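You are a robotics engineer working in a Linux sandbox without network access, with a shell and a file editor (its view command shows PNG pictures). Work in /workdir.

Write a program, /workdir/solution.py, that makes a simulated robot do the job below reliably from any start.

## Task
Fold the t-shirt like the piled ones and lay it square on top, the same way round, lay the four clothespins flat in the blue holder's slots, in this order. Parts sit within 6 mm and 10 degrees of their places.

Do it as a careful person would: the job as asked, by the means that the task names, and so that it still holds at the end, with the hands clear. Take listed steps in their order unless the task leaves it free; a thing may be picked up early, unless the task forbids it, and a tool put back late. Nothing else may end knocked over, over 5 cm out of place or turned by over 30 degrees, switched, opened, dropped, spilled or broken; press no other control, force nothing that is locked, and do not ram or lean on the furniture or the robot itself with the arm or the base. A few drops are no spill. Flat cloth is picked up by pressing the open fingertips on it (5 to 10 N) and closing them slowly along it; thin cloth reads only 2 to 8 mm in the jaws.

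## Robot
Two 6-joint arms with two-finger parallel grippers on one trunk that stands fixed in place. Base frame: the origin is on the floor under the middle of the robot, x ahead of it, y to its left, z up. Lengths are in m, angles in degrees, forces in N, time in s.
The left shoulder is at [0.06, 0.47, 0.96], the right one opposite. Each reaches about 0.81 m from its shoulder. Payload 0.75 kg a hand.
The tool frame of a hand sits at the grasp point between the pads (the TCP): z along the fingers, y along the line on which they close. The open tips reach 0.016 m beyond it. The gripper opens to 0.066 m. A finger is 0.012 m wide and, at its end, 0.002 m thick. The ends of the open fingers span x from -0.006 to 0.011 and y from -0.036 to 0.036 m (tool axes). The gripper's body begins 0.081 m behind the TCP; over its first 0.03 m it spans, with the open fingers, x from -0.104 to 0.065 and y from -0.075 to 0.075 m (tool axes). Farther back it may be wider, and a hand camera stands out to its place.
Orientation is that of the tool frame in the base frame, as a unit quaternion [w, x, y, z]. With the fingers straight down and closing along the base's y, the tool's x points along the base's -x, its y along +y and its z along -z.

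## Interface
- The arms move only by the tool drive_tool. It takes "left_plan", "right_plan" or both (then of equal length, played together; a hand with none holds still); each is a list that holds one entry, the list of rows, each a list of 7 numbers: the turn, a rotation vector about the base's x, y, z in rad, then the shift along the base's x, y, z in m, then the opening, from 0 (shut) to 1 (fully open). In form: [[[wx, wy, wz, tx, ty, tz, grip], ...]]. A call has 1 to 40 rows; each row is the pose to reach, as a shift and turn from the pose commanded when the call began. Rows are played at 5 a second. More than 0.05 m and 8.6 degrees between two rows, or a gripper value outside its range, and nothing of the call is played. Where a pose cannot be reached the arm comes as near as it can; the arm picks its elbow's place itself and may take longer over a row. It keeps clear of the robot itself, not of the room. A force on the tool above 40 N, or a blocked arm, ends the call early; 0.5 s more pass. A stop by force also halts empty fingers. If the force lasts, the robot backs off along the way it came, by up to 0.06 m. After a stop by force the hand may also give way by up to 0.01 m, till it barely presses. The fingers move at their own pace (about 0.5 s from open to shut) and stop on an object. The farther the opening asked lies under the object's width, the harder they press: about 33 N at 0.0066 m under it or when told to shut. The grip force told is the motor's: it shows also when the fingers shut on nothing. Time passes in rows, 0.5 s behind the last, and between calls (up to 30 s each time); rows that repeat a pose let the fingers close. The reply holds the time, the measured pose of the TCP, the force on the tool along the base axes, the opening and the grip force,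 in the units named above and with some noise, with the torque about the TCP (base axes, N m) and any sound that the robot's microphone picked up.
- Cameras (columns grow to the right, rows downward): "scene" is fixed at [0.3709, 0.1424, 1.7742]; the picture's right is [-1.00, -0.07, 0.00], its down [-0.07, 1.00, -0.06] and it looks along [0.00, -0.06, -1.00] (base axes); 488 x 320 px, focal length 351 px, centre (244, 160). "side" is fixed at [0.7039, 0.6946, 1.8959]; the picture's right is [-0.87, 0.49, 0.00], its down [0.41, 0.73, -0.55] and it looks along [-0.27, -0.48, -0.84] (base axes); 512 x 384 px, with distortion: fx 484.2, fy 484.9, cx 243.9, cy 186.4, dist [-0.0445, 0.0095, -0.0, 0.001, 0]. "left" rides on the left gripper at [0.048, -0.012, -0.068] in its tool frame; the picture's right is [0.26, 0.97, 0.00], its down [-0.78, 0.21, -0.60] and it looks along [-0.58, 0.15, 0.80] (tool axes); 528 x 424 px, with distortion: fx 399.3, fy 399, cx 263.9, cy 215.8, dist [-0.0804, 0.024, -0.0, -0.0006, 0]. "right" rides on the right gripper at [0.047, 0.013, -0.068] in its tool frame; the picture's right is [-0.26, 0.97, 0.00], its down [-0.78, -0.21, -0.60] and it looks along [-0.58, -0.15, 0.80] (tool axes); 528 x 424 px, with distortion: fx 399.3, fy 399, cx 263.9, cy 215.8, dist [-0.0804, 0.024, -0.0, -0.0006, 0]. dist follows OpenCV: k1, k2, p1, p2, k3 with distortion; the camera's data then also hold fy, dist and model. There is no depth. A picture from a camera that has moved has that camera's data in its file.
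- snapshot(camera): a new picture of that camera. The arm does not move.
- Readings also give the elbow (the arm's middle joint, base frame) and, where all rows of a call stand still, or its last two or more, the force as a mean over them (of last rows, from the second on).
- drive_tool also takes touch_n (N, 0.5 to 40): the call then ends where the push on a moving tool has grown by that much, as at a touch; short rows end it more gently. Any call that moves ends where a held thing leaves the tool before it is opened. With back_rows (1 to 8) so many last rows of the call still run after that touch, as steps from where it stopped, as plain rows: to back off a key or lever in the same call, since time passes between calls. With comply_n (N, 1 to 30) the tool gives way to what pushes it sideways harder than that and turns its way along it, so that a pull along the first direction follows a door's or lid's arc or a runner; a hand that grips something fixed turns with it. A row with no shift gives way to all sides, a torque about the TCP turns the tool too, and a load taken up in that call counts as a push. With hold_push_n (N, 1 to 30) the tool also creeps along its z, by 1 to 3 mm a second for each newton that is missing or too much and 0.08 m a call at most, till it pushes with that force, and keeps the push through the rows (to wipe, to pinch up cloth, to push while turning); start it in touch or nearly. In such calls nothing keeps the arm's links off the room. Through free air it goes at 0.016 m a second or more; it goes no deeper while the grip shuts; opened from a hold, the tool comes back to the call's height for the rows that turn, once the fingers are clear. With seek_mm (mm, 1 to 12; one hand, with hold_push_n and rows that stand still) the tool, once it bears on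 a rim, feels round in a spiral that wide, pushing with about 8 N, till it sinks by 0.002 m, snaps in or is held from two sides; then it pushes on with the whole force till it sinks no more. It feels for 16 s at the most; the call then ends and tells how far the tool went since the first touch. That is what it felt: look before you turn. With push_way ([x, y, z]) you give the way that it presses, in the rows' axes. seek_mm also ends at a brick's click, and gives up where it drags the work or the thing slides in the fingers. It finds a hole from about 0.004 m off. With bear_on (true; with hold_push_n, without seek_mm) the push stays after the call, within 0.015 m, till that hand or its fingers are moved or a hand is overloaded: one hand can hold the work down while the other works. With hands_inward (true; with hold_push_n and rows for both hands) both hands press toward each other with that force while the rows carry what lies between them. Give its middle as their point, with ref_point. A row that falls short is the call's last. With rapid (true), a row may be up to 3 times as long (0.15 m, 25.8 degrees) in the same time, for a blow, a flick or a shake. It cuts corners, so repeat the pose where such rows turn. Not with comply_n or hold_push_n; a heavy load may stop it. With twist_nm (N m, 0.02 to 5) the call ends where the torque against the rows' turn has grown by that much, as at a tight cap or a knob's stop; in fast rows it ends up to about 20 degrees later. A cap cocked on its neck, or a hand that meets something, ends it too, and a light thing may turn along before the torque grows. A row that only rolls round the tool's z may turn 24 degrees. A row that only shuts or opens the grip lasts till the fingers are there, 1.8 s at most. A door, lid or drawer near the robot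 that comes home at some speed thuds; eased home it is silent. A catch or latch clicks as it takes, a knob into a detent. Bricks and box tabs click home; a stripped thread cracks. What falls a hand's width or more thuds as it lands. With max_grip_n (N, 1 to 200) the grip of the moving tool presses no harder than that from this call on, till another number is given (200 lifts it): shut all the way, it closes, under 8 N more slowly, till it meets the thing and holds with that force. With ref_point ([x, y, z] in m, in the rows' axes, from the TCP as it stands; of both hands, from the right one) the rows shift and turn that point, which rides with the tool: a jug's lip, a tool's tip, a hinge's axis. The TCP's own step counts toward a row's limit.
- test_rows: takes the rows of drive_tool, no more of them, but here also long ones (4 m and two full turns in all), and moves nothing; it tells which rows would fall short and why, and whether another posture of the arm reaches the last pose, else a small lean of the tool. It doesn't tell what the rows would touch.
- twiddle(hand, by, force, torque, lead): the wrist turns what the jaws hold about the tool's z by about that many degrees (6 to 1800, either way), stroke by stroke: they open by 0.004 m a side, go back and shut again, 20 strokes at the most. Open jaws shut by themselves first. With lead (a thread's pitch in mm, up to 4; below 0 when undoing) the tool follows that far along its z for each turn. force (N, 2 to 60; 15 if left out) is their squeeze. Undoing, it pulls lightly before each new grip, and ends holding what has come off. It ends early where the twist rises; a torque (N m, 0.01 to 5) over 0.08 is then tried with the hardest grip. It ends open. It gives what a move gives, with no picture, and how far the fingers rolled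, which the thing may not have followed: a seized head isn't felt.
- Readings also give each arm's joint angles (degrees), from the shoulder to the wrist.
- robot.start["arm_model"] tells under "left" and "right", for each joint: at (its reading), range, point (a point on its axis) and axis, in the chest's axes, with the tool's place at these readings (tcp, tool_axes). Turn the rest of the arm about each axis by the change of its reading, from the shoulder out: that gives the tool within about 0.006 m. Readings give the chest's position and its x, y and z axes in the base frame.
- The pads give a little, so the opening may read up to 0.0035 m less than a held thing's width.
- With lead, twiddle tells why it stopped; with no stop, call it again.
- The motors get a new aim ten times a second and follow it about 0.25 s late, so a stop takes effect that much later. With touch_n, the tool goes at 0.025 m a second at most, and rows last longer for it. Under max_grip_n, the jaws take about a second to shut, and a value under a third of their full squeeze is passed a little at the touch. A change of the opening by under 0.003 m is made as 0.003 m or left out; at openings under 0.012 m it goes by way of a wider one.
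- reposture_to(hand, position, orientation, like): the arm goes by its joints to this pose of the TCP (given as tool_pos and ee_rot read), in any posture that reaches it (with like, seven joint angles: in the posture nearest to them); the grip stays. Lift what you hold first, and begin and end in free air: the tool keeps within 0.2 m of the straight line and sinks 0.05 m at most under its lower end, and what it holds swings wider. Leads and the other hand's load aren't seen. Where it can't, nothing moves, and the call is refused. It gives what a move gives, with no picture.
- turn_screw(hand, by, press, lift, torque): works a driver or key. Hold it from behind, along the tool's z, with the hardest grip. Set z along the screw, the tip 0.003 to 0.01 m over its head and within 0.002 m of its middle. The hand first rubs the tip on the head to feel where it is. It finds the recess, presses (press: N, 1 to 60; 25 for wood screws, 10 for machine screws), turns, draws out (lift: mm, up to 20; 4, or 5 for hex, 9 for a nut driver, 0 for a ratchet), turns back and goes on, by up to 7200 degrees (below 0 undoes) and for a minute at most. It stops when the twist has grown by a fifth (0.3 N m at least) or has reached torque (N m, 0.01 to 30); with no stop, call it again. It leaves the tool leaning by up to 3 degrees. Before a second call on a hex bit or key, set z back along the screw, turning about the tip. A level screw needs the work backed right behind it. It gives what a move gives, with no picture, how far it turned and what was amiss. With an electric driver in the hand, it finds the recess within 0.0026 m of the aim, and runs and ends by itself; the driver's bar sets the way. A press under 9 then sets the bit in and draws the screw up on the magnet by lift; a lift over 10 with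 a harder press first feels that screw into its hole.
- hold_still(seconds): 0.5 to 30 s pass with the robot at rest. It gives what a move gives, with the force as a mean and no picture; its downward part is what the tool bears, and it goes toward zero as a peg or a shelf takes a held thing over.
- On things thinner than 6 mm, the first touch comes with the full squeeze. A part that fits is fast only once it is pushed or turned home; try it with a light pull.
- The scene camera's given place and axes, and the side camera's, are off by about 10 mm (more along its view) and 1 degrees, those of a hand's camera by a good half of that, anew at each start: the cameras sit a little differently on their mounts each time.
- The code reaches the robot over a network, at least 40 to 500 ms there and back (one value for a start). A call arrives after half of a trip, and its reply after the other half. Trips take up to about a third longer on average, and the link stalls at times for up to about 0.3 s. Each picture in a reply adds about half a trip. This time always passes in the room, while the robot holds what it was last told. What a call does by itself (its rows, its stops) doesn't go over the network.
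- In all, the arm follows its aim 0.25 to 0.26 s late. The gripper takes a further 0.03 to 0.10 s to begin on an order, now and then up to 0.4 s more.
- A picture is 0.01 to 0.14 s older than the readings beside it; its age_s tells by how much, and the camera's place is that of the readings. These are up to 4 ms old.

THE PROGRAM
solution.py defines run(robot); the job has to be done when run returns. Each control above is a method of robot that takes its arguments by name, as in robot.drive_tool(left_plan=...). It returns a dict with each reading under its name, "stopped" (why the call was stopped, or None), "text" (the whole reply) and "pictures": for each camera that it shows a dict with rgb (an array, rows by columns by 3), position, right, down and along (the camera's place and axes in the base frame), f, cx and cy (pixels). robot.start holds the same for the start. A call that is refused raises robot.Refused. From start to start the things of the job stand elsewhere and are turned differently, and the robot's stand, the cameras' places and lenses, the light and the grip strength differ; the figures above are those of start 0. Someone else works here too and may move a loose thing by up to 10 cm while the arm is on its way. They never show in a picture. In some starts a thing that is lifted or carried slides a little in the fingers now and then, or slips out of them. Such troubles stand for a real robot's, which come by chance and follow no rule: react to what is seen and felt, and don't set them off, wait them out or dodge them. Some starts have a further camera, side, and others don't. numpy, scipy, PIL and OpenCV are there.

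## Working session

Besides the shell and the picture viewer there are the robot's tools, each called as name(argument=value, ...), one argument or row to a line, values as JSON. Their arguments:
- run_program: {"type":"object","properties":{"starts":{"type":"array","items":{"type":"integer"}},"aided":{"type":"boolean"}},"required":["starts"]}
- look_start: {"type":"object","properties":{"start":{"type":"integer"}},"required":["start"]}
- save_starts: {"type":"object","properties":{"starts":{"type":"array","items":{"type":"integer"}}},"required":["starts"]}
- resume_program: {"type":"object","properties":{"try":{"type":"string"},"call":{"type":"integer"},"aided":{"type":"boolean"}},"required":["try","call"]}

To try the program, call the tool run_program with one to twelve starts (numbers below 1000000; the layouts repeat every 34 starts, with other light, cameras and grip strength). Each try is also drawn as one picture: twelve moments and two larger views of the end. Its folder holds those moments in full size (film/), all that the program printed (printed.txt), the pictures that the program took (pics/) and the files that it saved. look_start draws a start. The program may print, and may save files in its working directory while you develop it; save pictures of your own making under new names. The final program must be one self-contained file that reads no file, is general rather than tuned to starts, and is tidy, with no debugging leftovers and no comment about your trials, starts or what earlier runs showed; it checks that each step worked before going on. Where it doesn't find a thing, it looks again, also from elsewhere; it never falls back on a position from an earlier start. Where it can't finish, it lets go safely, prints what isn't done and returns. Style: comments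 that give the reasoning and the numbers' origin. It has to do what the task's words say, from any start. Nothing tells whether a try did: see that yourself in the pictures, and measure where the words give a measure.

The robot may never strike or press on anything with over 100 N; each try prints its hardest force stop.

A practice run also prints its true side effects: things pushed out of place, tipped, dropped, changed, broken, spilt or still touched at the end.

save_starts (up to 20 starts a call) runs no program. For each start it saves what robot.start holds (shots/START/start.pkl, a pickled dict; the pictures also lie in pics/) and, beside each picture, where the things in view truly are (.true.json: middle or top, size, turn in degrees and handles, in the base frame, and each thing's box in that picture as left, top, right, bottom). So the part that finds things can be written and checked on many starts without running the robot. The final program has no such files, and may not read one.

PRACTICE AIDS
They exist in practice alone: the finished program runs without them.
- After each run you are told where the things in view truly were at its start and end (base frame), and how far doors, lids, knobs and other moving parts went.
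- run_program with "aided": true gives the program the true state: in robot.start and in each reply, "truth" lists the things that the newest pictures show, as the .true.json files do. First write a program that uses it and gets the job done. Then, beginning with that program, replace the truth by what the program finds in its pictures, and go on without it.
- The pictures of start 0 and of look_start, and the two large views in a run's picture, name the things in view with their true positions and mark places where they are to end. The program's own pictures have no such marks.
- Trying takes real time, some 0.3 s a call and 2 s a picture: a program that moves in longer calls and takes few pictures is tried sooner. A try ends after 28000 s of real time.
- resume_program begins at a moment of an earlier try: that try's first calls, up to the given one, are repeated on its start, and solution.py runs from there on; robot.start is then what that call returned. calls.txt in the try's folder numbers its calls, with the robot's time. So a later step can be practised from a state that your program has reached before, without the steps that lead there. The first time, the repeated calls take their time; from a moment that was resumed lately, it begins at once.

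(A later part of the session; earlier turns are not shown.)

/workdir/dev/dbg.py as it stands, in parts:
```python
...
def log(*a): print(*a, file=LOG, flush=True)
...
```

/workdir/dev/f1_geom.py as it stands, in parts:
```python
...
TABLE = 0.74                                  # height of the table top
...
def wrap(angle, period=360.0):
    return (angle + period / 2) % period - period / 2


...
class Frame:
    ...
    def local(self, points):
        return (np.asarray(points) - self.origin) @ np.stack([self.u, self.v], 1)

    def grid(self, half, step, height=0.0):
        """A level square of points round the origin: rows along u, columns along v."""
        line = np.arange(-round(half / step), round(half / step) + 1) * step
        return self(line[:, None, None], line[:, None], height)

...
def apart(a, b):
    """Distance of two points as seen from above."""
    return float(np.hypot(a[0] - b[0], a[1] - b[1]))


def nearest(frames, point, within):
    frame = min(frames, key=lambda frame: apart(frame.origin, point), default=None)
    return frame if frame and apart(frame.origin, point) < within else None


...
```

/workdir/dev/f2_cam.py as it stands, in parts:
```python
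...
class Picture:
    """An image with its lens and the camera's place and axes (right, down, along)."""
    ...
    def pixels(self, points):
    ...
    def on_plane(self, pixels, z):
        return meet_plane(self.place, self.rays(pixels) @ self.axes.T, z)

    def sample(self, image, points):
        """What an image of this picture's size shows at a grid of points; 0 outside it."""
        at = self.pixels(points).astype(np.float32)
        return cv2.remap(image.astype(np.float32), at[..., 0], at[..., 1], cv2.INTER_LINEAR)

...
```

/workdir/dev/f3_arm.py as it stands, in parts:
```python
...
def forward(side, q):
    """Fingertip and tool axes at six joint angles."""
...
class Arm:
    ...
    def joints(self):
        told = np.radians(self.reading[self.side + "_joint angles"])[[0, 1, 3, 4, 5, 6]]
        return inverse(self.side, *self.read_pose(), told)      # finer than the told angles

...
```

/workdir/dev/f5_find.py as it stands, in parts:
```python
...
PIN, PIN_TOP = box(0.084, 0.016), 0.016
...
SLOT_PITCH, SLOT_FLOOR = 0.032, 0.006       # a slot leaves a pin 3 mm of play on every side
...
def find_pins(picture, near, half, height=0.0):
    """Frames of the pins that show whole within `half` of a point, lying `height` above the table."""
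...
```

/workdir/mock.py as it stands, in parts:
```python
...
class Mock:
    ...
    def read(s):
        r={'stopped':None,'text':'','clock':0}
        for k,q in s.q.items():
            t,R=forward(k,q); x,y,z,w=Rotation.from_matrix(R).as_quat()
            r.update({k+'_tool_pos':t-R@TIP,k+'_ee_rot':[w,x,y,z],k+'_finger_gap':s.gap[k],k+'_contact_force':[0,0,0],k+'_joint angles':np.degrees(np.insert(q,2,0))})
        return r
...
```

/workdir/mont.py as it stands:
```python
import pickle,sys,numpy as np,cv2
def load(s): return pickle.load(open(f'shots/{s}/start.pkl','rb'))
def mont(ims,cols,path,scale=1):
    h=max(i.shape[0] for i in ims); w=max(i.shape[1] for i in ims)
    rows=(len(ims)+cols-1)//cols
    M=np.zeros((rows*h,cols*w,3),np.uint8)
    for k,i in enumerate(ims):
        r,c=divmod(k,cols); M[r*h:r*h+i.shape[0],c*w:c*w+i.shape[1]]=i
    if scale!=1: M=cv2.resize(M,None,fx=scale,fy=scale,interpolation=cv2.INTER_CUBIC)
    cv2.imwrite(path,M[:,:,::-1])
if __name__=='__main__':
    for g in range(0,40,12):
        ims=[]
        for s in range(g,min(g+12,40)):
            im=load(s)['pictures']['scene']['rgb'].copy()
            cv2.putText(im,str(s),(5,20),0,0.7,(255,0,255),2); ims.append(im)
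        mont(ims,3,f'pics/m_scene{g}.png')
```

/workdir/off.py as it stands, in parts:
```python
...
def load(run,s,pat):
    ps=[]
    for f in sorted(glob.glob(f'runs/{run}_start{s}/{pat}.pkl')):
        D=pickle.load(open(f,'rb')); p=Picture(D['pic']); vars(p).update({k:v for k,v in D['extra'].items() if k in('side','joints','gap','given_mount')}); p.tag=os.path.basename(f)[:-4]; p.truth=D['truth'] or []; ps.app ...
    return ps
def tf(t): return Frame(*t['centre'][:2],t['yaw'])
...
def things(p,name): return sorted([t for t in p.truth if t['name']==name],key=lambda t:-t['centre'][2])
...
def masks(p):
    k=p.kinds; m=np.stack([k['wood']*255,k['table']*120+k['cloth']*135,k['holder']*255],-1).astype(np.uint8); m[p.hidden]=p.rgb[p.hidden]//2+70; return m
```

View /workdir/pics/a.png

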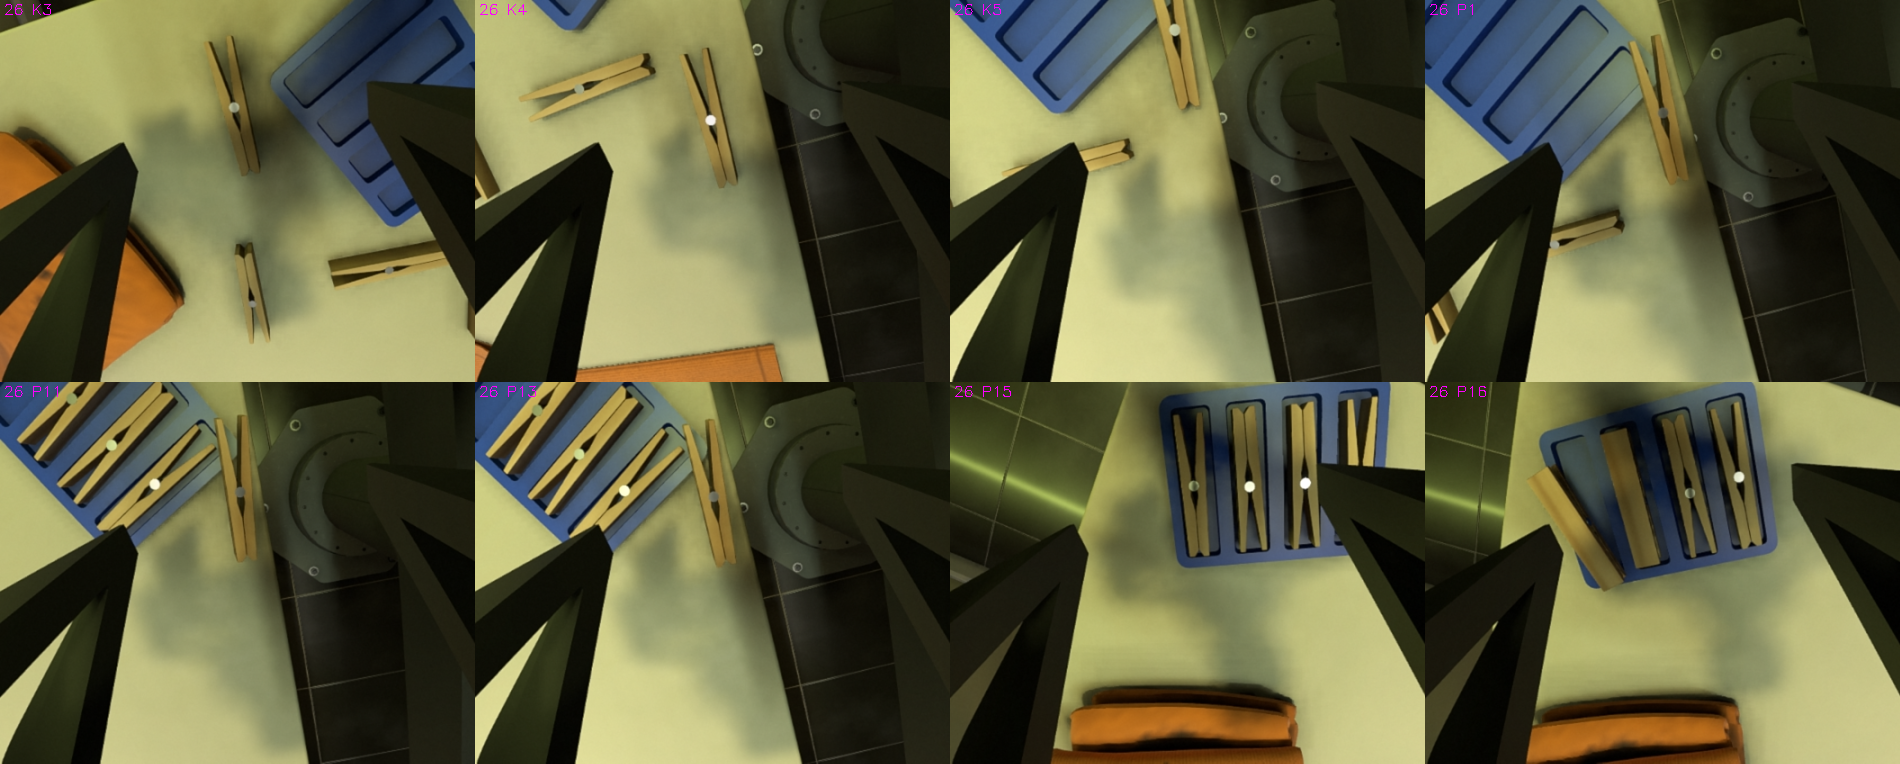

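```bash
cd /workdir; cat > putstat.py <<'E'
import pickle,glob,os,re,sys,numpy as np
exec(open('off.py').read())
allm=[]
for d in sys.argv[1:]:
    if not os.path.exists(d+'/joints.pkl') or not os.path.exists(d+'/P0.pkl'): continue
    J=pickle.load(open(d+'/joints.pkl','rb')); D=pickle.load(open(d+'/P0.pkl','rb')); H=[t for t in D['truth'] if t['name']=='blue holder']
    if not H: continue
    H=tf(H[0]); out=[]
    for i,j in enumerate(J):
        tip,R=forward(j['side'],j['goal'])
        if j['side']=='right' and i+1<len(J) and J[i+1]['n']==2 and abs(J[i+1]['d'][2]-.05)<.002 and abs(j['d'][2])<.012 and apart(tip,H.origin)<.1 and i>len(J)-140:
            m=[np.r_[H.local(J[k]['miss']+H.origin),J[k]['miss'][2]]*1000 for k in (i-2,i-1,i)]
            yaw=np.degrees(j['q'][5]-j['goal'][5])
            out.append('[%4.1f %4.1f %4.1f|z %4.1f %4.1f|F%3.0f]'%(m[0][0],m[1][0],m[2][0],m[1][2],m[2][2],j['F'][2])); allm.append(m)
    print(d[5:].ljust(12),' '.join(out))
print(np.mean(allm,0),np.std(allm,0))
E
python3 putstat.py runs/034_* runs/032_start26 runs/035_start15 | cut -c1-230
```

```text
034_start0   [-0.5  0.2  0.4|z -0.6  0.2|F  2] [-0.8  0.9 -2.1|z -1.1  1.7|F  1] [ 1.1 -1.2 -0.2|z  0.2  0.3|F  2] [ 2.2 -2.1  0.4|z  1.9  0.1|F  1]
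034_start1   [-0.3  1.8 -1.6|z -0.9  0.7|F  2] [ 0.1 -0.5  0.9|z -0.2 -1.0|F  1] [ 0.8  0.4 -0.4|z  0.3 -0.7|F  1] [ 1.8  0.2 -0.7|z -0.1 -0.3|F  1]
034_start10  [ 0.9 -1.3  1.0|z -0.0 -0.1|F  2] [-1.0  0.2 -0.0|z  0.2 -0.3|F  2] [ 0.2  0.2  0.0|z -0.3 -0.0|F  1] [ 1.1 -0.2 -1.4|z  0.3 -0.0|F  2]
034_start11  [ 0.6  0.9 -0.2|z -0.7  0.8|F  1] [-0.0  0.6 -1.3|z -0.4  1.5|F  2] [ 2.0  0.2 -2.2|z -0.8  2.2|F  2] [-0.6  1.0 -0.2|z -0.7  0.1|F  1]
034_start13  [-2.2  2.2 -0.7|z -0.2 -0.4|F  2] [-0.6  1.0  0.4|z -1.8 -0.2|F  1] [ 1.1 -0.8  0.3|z  0.1 -0.2|F  1] [-0.6  0.5  0.0|z -0.3 -1.2|F  1] [-1.6 -0.5  1.1|z  0.5  0.4|F  0] [ 1.1 -1.2 -0.3|z  1.0 -0.1|F  1] [ 2.4 -2.1  0
034_start15  [-0.6 -0.2 -0.6|z  1.1 -0.5|F  0] [-0.8 -0.2  0.0|z  0.2 -0.8|F  2] [-0.2  1.2 -2.0|z -0.5  1.5|F  1]
034_start26  [ 0.2  0.8 -2.0|z  1.0 -0.7|F  1] [-0.2  0.2 -0.3|z  0.2  0.3|F  4] [-0.5 -0.4  0.9|z -0.8  0.5|F  1] [ 0.6  0.4 -0.7|z -0.2 -0.5|F  1] [ 0.9  1.1 -0.2|z -0.5 -0.0|F -0]
034_start27  [ 0.4  1.5 -0.9|z -0.4 -0.1|F  2] [-0.3 -0.9  0.3|z -0.3 -0.3|F  1] [ 1.4 -0.8  0.1|z -0.4  0.9|F  1] [-0.4  0.4 -0.7|z  0.1  1.0|F  1]
034_start31  [ 0.0 -1.9  0.7|z -0.5 -0.7|F  1] [ 0.8  1.1 -1.5|z  0.1  0.4|F  2] [ 0.4 -0.9  0.7|z -1.1  0.1|F  1] [ 1.5 -0.6 -0.2|z -1.1 -1.0|F  1]
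034_start32  [ 0.3  0.1  1.1|z  0.4 -1.4|F  2] [ 1.2 -0.4  1.8|z -0.8 -0.6|F  1] [ 0.7 -1.0  0.0|z -0.8  0.7|F  1] [ 1.1 -0.7 -2.2|z -0.5  0.9|F  2]
034_start4   [ 0.2 -2.0  1.2|z  0.7 -0.8|F  1] [-0.1 -0.1 -0.4|z  0.4  3.0|F 11] [-0.1 -0.2  0.2|z  0.3  0.6|F  1] [ 1.5 -1.7  1.4|z  0.1 -0.2|F  2] [ 0.4  0.4 -0.9|z  0.1 -0.2|F  2]
034_start5   [ 0.3 -0.5  1.2|z -0.2 -0.2|F  4] [-0.1  1.1  0.1|z -1.0  0.3|F  1] [-1.0  0.3  0.6|z -0.2 -0.8|F  1] [-1.6 -0.5 -0.1|z  0.1 -0.5|F  1] [ 0.9  0.8 -1.6|z -1.0  1.4|F  2]
032_start26  [-0.2  1.6 -0.7|z  1.7  0.8|F  3] [ 0.8 -0.5 -0.5|z  1.2  1.4|F  3] [ 0.4  0.1 -1.0|z  0.6  0.4|F  1] [-1.0  0.3  0.3|z -0.1  1.0|F  2]
035_start15  [-1.1 -1.3  1.5|z  1.4 -0.4|F  1] [-0.8 -0.1  0.5|z -0.4  0.3|F  1] [ 1.6  0.6 -2.0|z -0.5  0.3|F  1] [ 0.5 -0.6  0.1|z  0.3  0.5|F  2] [ 0.2 -0.3 -0.1|z -0.6  1.1|F  2] [ 0.6 -0.1  0.4|z  0.8 -0.4|F  1]
[[ 0.2 -0.  -0.1]
 [-0.   0.  -0.1]
 [-0.2  0.1  0.2]] [[0.9 1.  0.8]
 [1.  0.9 0.7]
 [1.  1.  0.8]]
```

```bash
cd /workdir; cat > t3.py <<'E'
exec(open('off.py').read())
ims=[]
for tag in sys.argv[1:]:
    d,n=tag.split(':'); D=pickle.load(open(f'runs/{d}/{n}.pkl','rb')); p=Picture(D['pic']); p.hidden=D['extra']['hidden']; p.truth=D['truth']
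    H=tf(things(p,'blue holder')[0]); g=H.grid(0.075,0.0005,0.022)
    r,gg,b=cv2.split(cv2.GaussianBlur(p.rgb.astype(np.float32),(0,0),0.8))
    warm=np.clip((r-b)/(r+b+30)*400+128,0,255); red=np.clip((r-gg)/(r+gg+30)*1000+128,0,255)
    ims+= [np.hstack([p.sample(p.rgb,g),p.sample(masks(p),g),np.repeat(p.sample(warm,g)[...,None],3,2),np.repeat(p.sample(red,g)[...,None],3,2)]).astype(np.uint8)[::1,::1].copy()]
    cv2.putText(ims[-1],tag,(3,14),0,0.5,(255,0,255),1)
mont(ims,1,'pics/a.png')
E
python3 t3.py 034_start26:P15 034_start5:P8 034_start4:P10 034_start0:P12
```

```text
(no output)
```

View /workdir/pics/a.png

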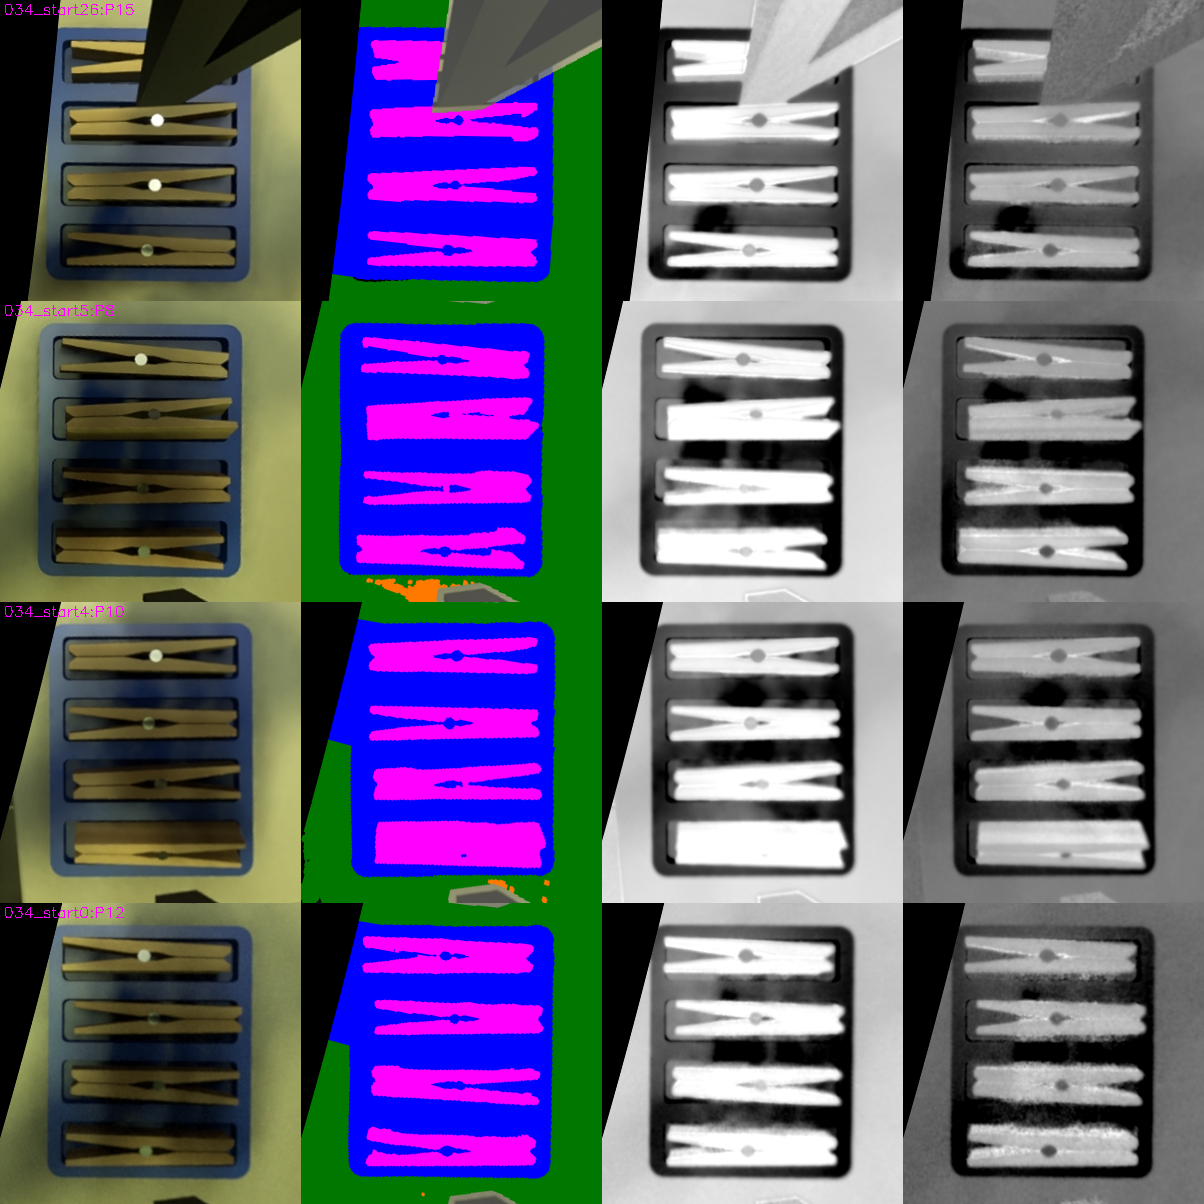

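```bash
cd /workdir; python3 - <<'E'
import re,glob
n=0
for d in sorted(glob.glob('runs/03*_*')):
    L=open(d+'/log.txt').read()
    if '== P' not in L: continue
    P=L.split('== P')[1]; ev=re.findall(r'^(holder .*|pick .*)$',P,re.M); cnt=0
    for i,e in enumerate(ev):
        if e.startswith('pick right') and 'None' not in e and i+1<len(ev) and ev[i+1].startswith('holder') and ev[i-1].startswith('holder'):
            c=lambda s:s.split('true')[1].count('(')
            n+=1
            if c(ev[i+1])<=c(ev[i-1]): print(d[5:],e,'|',ev[i-1][7:60],'|',ev[i+1][7:70])
print(n)
gaps=[float(g) for d in glob.glob('runs/03*_*') for g in re.findall(r'^pick \w+ \[.*\] \(.*\) ([\d.]+)',open(d+'/log.txt').read(),re.M)]
import collections; print(sorted(collections.Counter(gaps).items()))
E
grep -il "slip\|left the tool\|leaves the tool" runs/03*/log.txt | head; grep -h "SHORT" runs/03[2-5]*/log.txt | sed 's/.*\] //' | cut -c1-50 | grep -v "^ *\[" | sort | uniq -c | sort -rn | head
```

```text
034_start13 pick right [ 0.397 -0.263] (-0.4, 1) 0.0137 | (0.7, -1.1, -0.3) 0 [(-0.1, -57.1, 7.1)] true [(-0.5, | (0.8, -0.8, -0.2) 0 [(0.6, -57.7, 7.5)] true [(-0.5, 48.8, 0.0,
034_start13 pick right [ 0.398 -0.264] (4.0, 0) 0.0134 | (0.8, -0.8, -0.2) 0 [(0.6, -57.7, 7.5)] true [(-0.5,  | (0.9, -0.7, -0.1) 0 [(0.3, -57.1, 9.5)] true [(-0.5, 48.8, 0.0,
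034_start13 pick right [ 0.397 -0.263] (-0.8, 0) 0.0137 | (0.9, -0.7, -0.1) 0 [(0.3, -57.1, 9.5)] true [(-0.5,  | (0.7, -0.7, -0.1) 0 [(0.7, -56.3, 9.0)] true [(-0.5, 48.8, 0.0,
034_start13 pick right [ 0.397 -0.262] (-3.7, 0) 0.0139 | (0.7, -0.7, -0.1) 0 [(0.7, -56.3, 9.0)] true [(-0.5,  | (0.6, -0.8, -0.3) 0 [] true [(-0.5, 48.8, 0.0, 14, 0), (1.8, 15
034_start26 pick right [ 0.376 -0.191] (1.9, 0) 0.0153 | (-0.2, 0.0, -0.4) 0 [(12.1, -58.6, 17.6)] true [(9.3, | (-0.1, -0.3, -0.1) 0 [] true [(0.1, -49.2, -1.0, 13, 90), (0.3,
034_start4 pick right [ 0.373 -0.355] (0.7, 0) 0.014 | (-1.0, 1.6, -0.1) 3 [(3.0, -51.9, -3.0)] true [(-1.6, | (-0.5, 0.9, 0.1) 3 [] true [(2.1, -47.0, -1.0, 16, 27)]
034_start5 pick right [ 0.292 -0.29 ] (-0.2, 0) 0.0137 | (0.2, -3.2, -0.5) 0 [(-4.0, -56.5, 9.2)] true [(1.1,  | (0.0, -2.1, -0.1) 0 [] true [(1.4, -18.2, 0.0, 14, 0), (2.4, 15
035_start15 pick right [ 0.433 -0.257] (2.0, 0) 0.0135 | (-0.3, 2.0, -0.2) 3 [(4.9, -53.4, -11.9)] true [(0.3, | (-0.7, 1.6, -0.4) 3 [] true [(0.3, -47.7, 1.0, 14, 0)]
035_start15 pick right [ 0.432 -0.255] (-0.0, 0) 0.0138 | (-0.9, 1.7, -0.0) 2 [(4.5, -52.3, -9.8)] true [(1.3,  | (-1.2, 1.9, -0.1) 2 [] true [(0.1, -46.7, 0.0, 14, 0), (-0.7, -
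60
[(0.0121, 1), (0.0134, 4), (0.0135, 18), (0.0136, 26), (0.0137, 28), (0.0138, 47), (0.0139, 13), (0.014, 4), (0.0141, 1), (0.0142, 1), (0.0143, 1), (0.0153, 1)]
runs/031_start24/log.txt
runs/032_start1/log.txt
      1 stopped in row 1 (right hand): the held thing left
```

```bash
cd /workdir; cat mock.py | cut -c1-240; cat mockall.sh; cat build.py; cat dev/y7.py | cut -c1-200
```

```text
"""mock.py layouts.. : runs the final parts on an ideal robot with flat drawn things; reports joint limits and clearances"""
import sys,glob,pickle,traceback,os
for f in sorted(glob.glob('dev/f[1-9]*.py')): exec(open(f).read())
import lay
np.set_printoptions(suppress=True,linewidth=170,precision=3,legacy='1.25')

def mark(job,tag,F):
    pass
ST=pickle.load(open('shots/0/start.pkl','rb'))
BODY=np.array([[x,y,z] for x in np.linspace(-.104,.065,9) for y in np.linspace(-.075,.075,7) for z in(-.081,-.111) if abs(x)<.035 or abs(y)<.035])-TIP
class Mock:
    def __init__(s,l):
        s.start=ST; s.q={k:np.radians(ST[k+'_joint angles'])[[0,1,3,4,5,6]] for k in SHOULDER}; s.cmd={k:forward(k,s.q[k]) for k in SHOULDER}
        s.gap={k:.066 for k in SHOULDER}; s.cloth=(l['S'],SHIRT); s.pile=l['P']; s.holder=frame_at(l['holder'][0]['centre'],l['holder'][0]['yaw'])
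        s.pins=[frame_at(t['centre'],t['yaw']) for t in l['pins']]; s.held=None; s.stage='C'; s.worst={}; s.calls=s.pics=s.rows=0
        s.mount={}
        for k in SHOULDER:
            p=Picture(ST['pictures'][k]); w,x,y,z=ST[k+'_ee_rot']; R=Rotation.from_quat([x,y,z,w]).as_matrix(); s.mount[k]=R.T@(p.place-ST[k+'_tool_pos']),R.T@p.axes
    def note(s,key,v):
        k=(s.stage,key); s.worst[k]=max(s.worst.get(k,-9e9),v)
    def read(s):
        r={'stopped':None,'text':'','clock':0}
        for k,q in s.q.items():
            t,R=forward(k,q); x,y,z,w=Rotation.from_matrix(R).as_quat()
            r.update({k+'_tool_pos':t-R@TIP,k+'_ee_rot':[w,x,y,z],k+'_finger_gap':s.gap[k],k+'_contact_force':[0,0,0],k+'_joint angles':np.degrees(np.insert(q,2,0))})
        return r
    def drive_tool(s,left_plan=None,right_plan=None,**o):
        s.calls+=1; plans={k:np.array(p[0]) for k,p in(('left',left_plan),('right',right_plan)) if p}; n=len(next(iter(plans.values()))); assert n<=40; s.rows+=n; c0=dict(s.cmd)
        for i in range(n):
            for k,rows in plans.items():
                row=rows[i]; prev=rows[i-1] if i else np.zeros(7); assert 0<=row[6]<=1,row
                assert np.linalg.norm(row[3:6]-prev[3:6])<=.05 and np.degrees(np.linalg.norm(rotvec(turn(row[:3])@turn(prev[:3]).T)))<=8.6
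                t0,R0=c0[k]; R=turn(row[:3])@R0; t=t0-R0@TIP+row[3:6]+R@TIP; s.cmd[k]=t,R
                g=inverse(k,t,R,s.q[k]); q=np.clip(s.q[k],g-DEAD_BAND,g+DEAD_BAND); step=np.degrees(abs(q-s.q[k]).max()); s.q[k]=q; d=np.degrees(q); t,R=forward(k,q); K=k[0]
                if os.environ.get('QQ')==s.stage and k=='left' and len(plans)==2: print('   ',d.round(),t.round(2),R[:,2].round(2))
                if abs(d[5])>165: s.note(K+'J7',abs(d[5]))
                if d[1]>70: s.note(K+'J2',d[1])
                if abs(d[3])>150: s.note(K+'J5',abs(d[3]))
                if abs(d[4])>110: s.note(K+'J6',abs(d[4]))
                if step>22: s.note(K+'step',step)
                if np.linalg.norm(t-s.cmd[k][0])>.02: s.note(K+'short',np.linalg.norm(t-s.cmd[k][0])*1000)
                B=t+BODY@R.T; low=B[:,2].min()-TABLE
                if low<.015: s.note(K+'low',-low*1000)
                if t[0]<.255 and t[2]<.9: s.note(K+'near',-t[0]*1000)
                if row[6]<.02 and s.gap[k]>.02 or (row[6]<.02 and s.gap[k]>0.0136):
                    p=nearest(s.pins,t,.012) if s.stage in 'KP' and t[2]<.76 else None
                    if p: s.held=p; s.by=k; s.trace.append(k[0]); s.pins.remove(p); s.rel=(R.T@(p.origin-t),R.T@p.u); s.gap[k]=.0135
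                    else: s.gap[k]=.004
                elif row[6]>=.02:
                    s.gap[k]=row[6]*.066
                    if s.held and k==s.by: s.pins.append(frame_at(t+R@s.rel[0],heading_of(R@s.rel[1]))); s.held=None
            (tl,Rl),(tr,Rr)=(forward(k,s.q[k]) for k in('left','right'))
            if np.linalg.norm(tl-tr)<.35:
                G=BODY
                dd=np.linalg.norm((tl+G@Rl.T)[:,None]-(tr+G@Rr.T),axis=-1).min()
                if dd<.03: s.note('hands',-dd*1000)
        if os.environ.get('Q')==s.stage: print(n,*[np.degrees(s.q[k]).round().astype(int) for k in plans],*[forward(k,s.q[k])[0].round(2) for k in plans])
        return s.read()
    def hold_still(s,seconds): return s.read()
    def snapshot(s,camera):
        s.pics+=1; d=dict(ST['pictures'][camera])
        if camera!='scene':
            t,R=forward(camera,s.q[camera]); A=R@s.mount[camera][1]; d.update(position=t+R@(s.mount[camera][0]-TIP),right=A[:,0],down=A[:,1],along=A[:,2])
        p=Picture(d); im=np.zeros_like(p.rgb)+np.uint8([190,190,140])
        def draw(F,P,h,c):
            pts=np.concatenate([np.linspace(a,b,12) for a,b in zip(P,np.roll(P,-1,0))]); W=F(pts[:,:1],pts[:,1:],h)
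            if ((W-p.place)@p.axes[:,2]).min()>.02: cv2.fillPoly(im,[(p.pixels(W)*16).astype(np.int32)],c,cv2.LINE_AA,4)
        draw(*s.cloth,.003,(200,110,40)); draw(s.pile,PILE,.03,(200,110,40))
        for h in(.001,.013): draw(s.holder,HOLDER,h,(40,70,140))
        for q in s.pins: draw(q,PIN,.008 if apart(q.origin,s.holder.origin)>.07 else .014,(190,155,90))
        if camera!='scene':
            m=cv2.erode(finger_mask(p,s.mount[camera],s.gap[camera]).astype(np.uint8),np.ones((9,9),np.uint8)); im[m>0]=20
        d['rgb']=im; s.last=im; return {**s.read(),'pictures':{camera:d}}
def after(cls,name,fn):
    f=getattr(cls,name)
    def g(self,*a):
        r=f(self,*a); fn(self,*a); return r
    setattr(cls,name,g)
after(Folding,'tuck_side',lambda self,sh,side: setattr(M,'cloth',(M.cloth[0],HALF_FOLDED if side>0 else STRIP)))
_slide=slide
def slide(arm,st,*a):
    _slide(arm,st,*a)
    if arm.side=='right': M.pile=frame_at(M.pile.origin+st[-1].origin-st[0].origin,M.pile.yaw); return
    F,P=M.cloth; F=st[-1].shifted(*st[0].local(F.origin),F.yaw-st[0].yaw)
    if os.environ.get('NOISE'): F=F.shifted(*RNG.normal(0,.006,2),RNG.normal(0,5 if P is PILE else 1))
    M.cloth=F,P
_ce=Folding.carry_end
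def ce(self,held,st):
    _ce(self,held,st)
    if M.stage=="H" and len(st)==12: M.cloth=(st[-1][0].shifted(0.262-0.434,0),(STRIP).clip([0.25,-1],1))
Folding.carry_end=ce
_fh=Folding.fold_hem
def fh(self,*a):
    b=_fh(self,*a); M.cloth=(b,PILE); return b
Folding.fold_hem=fh
after(Folding,'lay_on_pile',lambda self,*a: setattr(M,'cloth',(Frame(2,2,0),PILE)))
def staged(cls,name,tag):
    f=getattr(cls,name)
    def g(self,*a):
        M.stage=tag if isinstance(tag,str) else tag(*a); return f(self,*a)
    setattr(cls,name,g)
for n,t in dict(fold_side=lambda s,side:'L' if side>0 else 'R',bring_in_right_cuff='D',bring_in_strip='W',fold_hem='H',turn_round='T',lay_on_pile='Y',return_pile='B').items(): staged(Folding,n,t)
_mp=Scene.measure_pile
def mp(self,*a):
    if M.stage=='B': M.pile=self.pile; M.trace.append(round(apart(self.pile.origin,M.home.origin)*1000))
    return _mp(self,*a)
Scene.measure_pile=mp
LL=lay.layouts(); RNG=np.random.default_rng(int(os.environ.get('NOISE',0)))
for k in map(int,sys.argv[1:]) if sys.argv[1:] else range(34):
    l=LL[k]
    if l['P'] is None or len(l['pins'])<4 or not l['holder']: print(k,'incomplete'); continue
    M=Mock(l); rd=M.read(); L,R=Arm(M,'left',rd),Arm(M,'right',rd); info=[]
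    M.trace=[]; M.home=l['P']
    try:
        if os.environ.get('FULL'):
            S=survey_shirt(M,L,R); M.stage='S'; sc=Scene(R,S)
        else:
            L.mount,R.mount=M.mount['left'],M.mount['right']; sc=Scene.__new__(Scene); vars(sc).update(right=R,shirt=l['S'],pile=l['P'],holder=M.holder,loose=list(M.pins),table=footprint((l['S'],SHIRT),(M.holder,HOLDER),(l['P'],PILE),*((p,P
        F,K=Folding(L,R,sc),Pins(L,R,sc); before=list(M.pins); P=sc.pile
        M.stage='K'; K.clear_away(F.work_areas()); R.park(); info+=['parked',sum(p not in before for p in M.pins),'in',[round(c*1000) for p in M.pins if (c:=min(signed_distance(np.array([p(u,0)[:2] for u in(-.045,0,.045)]),a).min() for a in
        if os.environ.get('KONLY'): raise Unfinished
        if os.environ.get('BONLY'): sc.pile=F.laying_place(); M.cloth=(Frame(2,2,0),PILE)
        else: F.fold_and_lay(); stand_clear([L,R])
        if not os.environ.get('NOB'): F.return_pile()
        if os.environ.get('FULL'): M.stage='P'; K.fill_holder(); R.park()
    except Unfinished as e: info.append(str(e))
    except Exception as e: info.append(traceback.format_exc()[-500:]); cv2.imwrite('pics/a.png',M.last[...,::-1])
    print(k,*info,M.trace,M.calls,M.pics,M.rows,{a+':'+b:round(v) for (a,b),v in M.worst.items()},flush=True)
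(python3 mock.py $(seq 0 16) & python3 mock.py $(seq 17 33); wait) | sort -n | cut -c1-200
"""build.py part... : joins dev parts into solution.py ('f' = all final parts); start_id maps saved starts"""
import sys,glob,pickle,os,json
ids=json.load(open('ids.json'))
for f in glob.glob('shots/*/start.pkl'):
    s=int(f.split('/')[1])
    if s not in ids.values():
        ids['%.4f_%.4f_%.4f'%tuple(pickle.load(open(f,'rb'))['pictures']['scene']['position'])]=s
json.dump(ids,open('ids.json','w'))
files=[]
for p in sys.argv[1:]: files+=sorted(glob.glob('dev/f[0-9]*.py')) if p=='f' else sorted(glob.glob(f'dev/f[{p[1:]}]_*.py')) if p[0]=='f' else [f'dev/{p}.py']
src=''.join(open(f).read().rstrip('\n')+'\n\n\n' for f in files).rstrip('\n')+'\n'
if 'hooks' not in sys.argv and 'keepmarks' not in sys.argv: src=''.join(l for l in src.splitlines(True) if not l.lstrip().startswith('mark(self'))
if 'start_id(' in src:
    src+=f"\nIDS={ids}\ndef start_id(robot):\n    return IDS.get('%.4f_%.4f_%.4f'%tuple(robot.start['pictures']['scene']['position']),-1)\n"
compile(src,'solution.py','exec')
open('solution.py','w').write(src)
VARIANTS = {}
CONDS = [(6, 0.024), (14, 0.024), (24, 0.024), (14, 0.008), (24, 0.008)]
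@guarded
def run(robot):
    reading = dict(robot.start); stage('C')
    left, right = Arm(robot, "left", reading), Arm(robot, "right", reading)
    scene = Scene(right, survey_shirt(robot, left, right))
    folding, pins = Folding(left, right, scene), Pins(left, right, scene)
    pins.clear_away(folding.work_areas())
    log('loose', [(p.origin[:2].round(3), round(clearance(p, folding.work_areas()), 3)) for p in scene.loose])
    stage('M'); home = scene.pile; goal = folding.laying_place()
    # keep off the flat shirt
    while signed_distance(np.array([goal.origin[:2]]), touching(home, scene.shirt, SHIRT))[0] < 0.01 and apart(goal.origin, home.origin) > 0.03:
        goal = between(home, goal, 0.93)
    def state():
        for _ in range(2):
            right.reading.update(robot.snapshot(camera='right')); TRUTH[0] = right.reading.get('truth'); P = true_piles()
            if len(P) == 2: break
            right.view(scene.pile(-0.04, 0, PILE_TOP), 0.36, scene.pile.yaw, -20)
        P = [Frame(*p.origin[:2], wrap(p.yaw, 180)) for p in P]; scene.pile = P[0]
        return P[0], P[0].local(P[1].origin) * 1000
    right.view(home(-0.04, 0, PILE_TOP), 0.36, home.yaw, -20)
    top, low = state(); k = start_id(robot)
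    for i in range(15):
        push, step = CONDS[(i + k) % len(CONDS)]
        for name, to in (('in', goal), ('out', home)):
            yaw = right.away((top.origin + to.origin) / 2); beyond = max(right.distance(to.origin), right.distance(top.origin), 0.71) - 0.71
            slide(right, [frame_at(at.origin, yaw).shifted(-beyond, 0) for at in (top, to)], PILE_TOP, push, step)
            F = JOINTS[-2]['F']; t0, l0 = top, low; top, low = state()
            log('DRAG', name, push, step, 'moved', round(apart(t0.origin, top.origin) * 1000), 'of', round(apart(t0.origin, to.origin) * 1000), 'turn', round(top.yaw - t0.yaw), 'shear', round(np.linal
            if np.linalg.norm(low) > 75: return right.park()
    right.park()
```

```bash
cd /workdir; grep -i -B4 -A8 "held thing" runs/03*/log.txt | cut -c1-210 | head -40; grep -i "slip" runs/03*/log.txt | cut -c1-200; cat pinstat.py | cut -c1-260; ls runs/03*/[KP]*.pkl | wc -l
```

```text
runs/031_start24/log.txt-pick [ 0.371 -0.013] (2.5, 1) 0.0138
runs/031_start24/log.txt-  pic K1 right
runs/031_start24/log.txt-  pic K2 right
runs/031_start24/log.txt-pick [ 0.509 -0.035] (1.9, 11) 0.014
runs/031_start24/log.txt:   SHORT right 0.086 [ 0.421 -0.008  0.79 ] stopped in row 1 (right hand): the held thing left the tool; the commanded pose is now the []
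runs/031_start24/log.txt-  pic K3 right
runs/031_start24/log.txt-== L
runs/031_start24/log.txt-  pic L0 left
runs/031_start24/log.txt-  edge 0.0
runs/031_start24/log.txt-pinch True t=138.4 l tip=[8.8 3.5 3.8] z=[ 0.02 -0.1  -0.99] q=[  7.  13. 148.  19.  18.  -9.] F=[-1.7  2.7  8. ] gap=0.0022 
runs/031_start24/log.txt->> Lcorner [(-9, -165, 2), (-2, 37, 12), (290, 236, 2), (339, -245, 2), (421, 9, 2)] 0.93 25
runs/031_start24/log.txt-  pic L1 left
runs/031_start24/log.txt-  fit (-28.7, -24.7, 17.1) [449. 522.] 0.18 [0.503 0.483] 21.8
--
runs/032_start1/log.txt-  pic P0 right
runs/032_start1/log.txt-holder (-0.3, -0.8, 0.6) 4 [] true []
runs/032_start1/log.txt-  pic P1 right
runs/032_start1/log.txt-pick [ 0.515 -0.344] (1.1, 0) 0.0136
runs/032_start1/log.txt:   SHORT right 0.01 [ 0.374 -0.258  0.771] stopped in row 1 (right hand): the held thing left the tool; the commanded pose is now the []
runs/032_start1/log.txt-  pic P2 right
runs/032_start1/log.txt-holder (-0.1, 0.8, 0.4) 3 [] true [(-0.7, 46.7, 2.0, 14, 0)]
runs/032_start1/log.txt-  pic P3 right
runs/032_start1/log.txt-pick [ 0.346 -0.13 ] (0.8, 0) 0.0139
runs/032_start1/log.txt-  pic P4 right
runs/032_start1/log.txt-holder (-0.1, 0.8, 0.8) 2 [] true [(2.5, 15.8, 1.0, 14, 0), (-0.7, 46.7, 2.0, 14, 0)]
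runs/032_start1/log.txt-  pic P5 right
runs/032_start1/log.txt-pick [ 0.297 -0.138] (-2.0, 0) 0.0139
exec(open('off.py').read())
from multiprocessing import Pool
def one(f):
    cv2.setNumThreads(1)
    D=pickle.load(open(f,'rb')); p=Picture(D['pic']); p.hidden=D['extra']['hidden']
    T=[t for t in D['truth'] or [] if t['name']=='clothespin']; H=[t for t in D['truth'] or [] if t['name']=='blue holder']
    if H and H[0]['centre'][2]>.75: return None
    found=find_pins(p,p.on_plane([[264,170]],TABLE)[0],0.3,0.002); hit=miss=0; errs=[]; bad=[]
    for t in T:
        F=tf(t); P=F(PIN[:,:1]*1.1,PIN[:,1:]*1.6,.008); P=np.r_[P,(P+np.roll(P,1,0))/2]; px=p.pixels(P).astype(int)
        if (px<3).any() or (px>[524,420]).any() or p.hidden[px[:,1],px[:,0]].any() or t['tilt']>5: continue
        g=nearest(found,F.origin,.015)
        if g: hit+=1; errs.append((*err(g,F,180),np.linalg.norm(p.place-F.origin)))
        else: miss+=1; bad.append(('miss',f,F.origin[:2].round(3).tolist()))
    for g in found:
        if not nearest([tf(t) for t in T],g.origin,.015): bad.append(('false',f,g.origin[:2].round(3).tolist()))
    return hit,miss,errs,bad
if __name__=='__main__':
    fs=[f for pat in sys.argv[1:] for f in sorted(glob.glob(pat))]
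    R=[r for r in Pool(2).map(one,fs) if r]; E=np.array([e for r in R for e in r[2]]); bad=[b for r in R for b in r[3]]
    print(len(fs),'hit',sum(r[0] for r in R),'miss',sum(r[1] for r in R),'false',sum(b[0]=='false' for b in bad))
    for m in (E[:,3]<.25,E[:,3]>=.25): print(m.sum(),'rms',np.sqrt((E[m,:3]**2).mean(0)),'max',abs(E[m,:3]).max(0))
    pickle.dump(bad,open('pics/bad.pkl','wb'))
    ims=[]
    for k,f,xy in bad[::max(1,len(bad)//12)][:12]:
        D=pickle.load(open(f,'rb')); p=Picture(D['pic']); p.hidden=D['extra']['hidden']; im=p.rgb.copy(); cv2.circle(im,tuple(p.pixels(np.r_[xy,TABLE+.008]).astype(int).tolist()),8,(255,0,255),2)
        cv2.putText(im,k+f[5:-4],(3,24),0,0.8,(255,0,255),2); ims+=[cv2.resize(x,None,fx=.5,fy=.5,interpolation=cv2.INTER_AREA) for x in (im,masks(p))]
    if ims: mont(ims,6,'pics/a.png')
837
```

```bash
cd /workdir; cp -r dev old/dev035; cat > pinstat.py <<'E'
exec(open('off.py').read())
from multiprocessing import Pool
def one(f):
    cv2.setNumThreads(1)
    D=pickle.load(open(f,'rb')); p=Picture(D['pic']); p.hidden=D['extra']['hidden']
    T=[t for t in D['truth'] or [] if t['name']=='clothespin']; H=[t for t in D['truth'] or [] if t['name']=='blue holder']
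    if H and H[0]['centre'][2]>.75: return None
    c=p.on_plane([[264,150]],TABLE)[0]; far=p.place[2]>TABLE+.28
    inh=bool(H) and apart(H[0]['centre'],c)<.06 and not far
    found=find_pins(p,c,0.3 if far else 0.14,SLOT_FLOOR if inh else 0.0); hit=miss=0; errs=[]; bad=[]
    for t in T:
        F=tf(t); P=F(PIN[:,:1]*1.1,PIN[:,1:]*1.6,.008); P=np.r_[P,(P+np.roll(P,1,0))/2]; px=p.pixels(P).astype(int)
        if (px<3).any() or (px>[524,420]).any() or p.hidden[px[:,1],px[:,0]].any() or t['tilt']>5 or (not far and apart(F.origin,c)>.09): continue
        slot=t['centre'][2]>.751
        if slot!=inh: continue
        g=nearest(found,F.origin,.015)
        if g:
            hit+=1; errs.append((*(F.local(g.origin)*1000),wrap(g.yaw-F.yaw,180),2 if slot else far))
            if not far and (abs(errs[-1][1])>5 or abs(errs[-1][2])>4 or abs(errs[-1][0])>5): bad.append(('off',f,F.origin[:2].round(3).tolist()))
        else: miss+=1; bad.append(('miss',f,F.origin[:2].round(3).tolist()))
    for g in found:
        if not nearest([tf(t) for t in T],g.origin,.015): bad.append(('false',f,g.origin[:2].round(3).tolist()))
    return hit,miss,errs,bad
if __name__=='__main__':
    fs=[f for pat in sys.argv[1:] for f in sorted(glob.glob(pat))]
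    R=[r for r in Pool(2).map(one,fs) if r]; E=np.array([e for r in R for e in r[2]]); bad=[b for r in R for b in r[3]]
    print(len(fs),'hit',sum(r[0] for r in R),'miss',sum(r[1] for r in R),'false',sum(b[0]=='false' for b in bad),'off',sum(b[0]=='off' for b in bad))
    for k,n in enumerate(['near','far','slot']):
        m=E[:,3]==k
        if m.any(): print(n,m.sum(),'rms',np.sqrt((E[m,:3]**2).mean(0)),'max',abs(E[m,:3]).max(0))
    pickle.dump(bad,open('pics/bad.pkl','wb'))
    ims=[]
    for k,f,xy in bad[::max(1,len(bad)//12)][:12]:
        D=pickle.load(open(f,'rb')); p=Picture(D['pic']); p.hidden=D['extra']['hidden']; im=p.rgb.copy(); cv2.circle(im,tuple(p.pixels(np.r_[xy,TABLE+.008]).astype(int).tolist()),8,(255,0,255),2)
        cv2.putText(im,k+f[5:-4],(3,24),0,0.8,(255,0,255),2); ims+=[cv2.resize(x,None,fx=.6,fy=.6,interpolation=cv2.INTER_AREA) for x in (im,masks(p))]
    if ims: mont(ims,6,'pics/a.png')
E
time python3 pinstat.py 'runs/03[1245]*/[KP]*.pkl' 'runs/034*/S[0-3].pkl'
```

```text
785 hit 1050 miss 17 false 18 off 29
near 505 rms [1.6 1.5 0.5] max [6.1 8.8 2.9]
far 70 rms [1.9 2.4 0.9] max [5.3 6.2 5. ]
slot 475 rms [1.9 2.3 1.6] max [ 6.3 10.8 11.9]
real	2m2.487s
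user	3m20.749s
sys	0m5.726s
```

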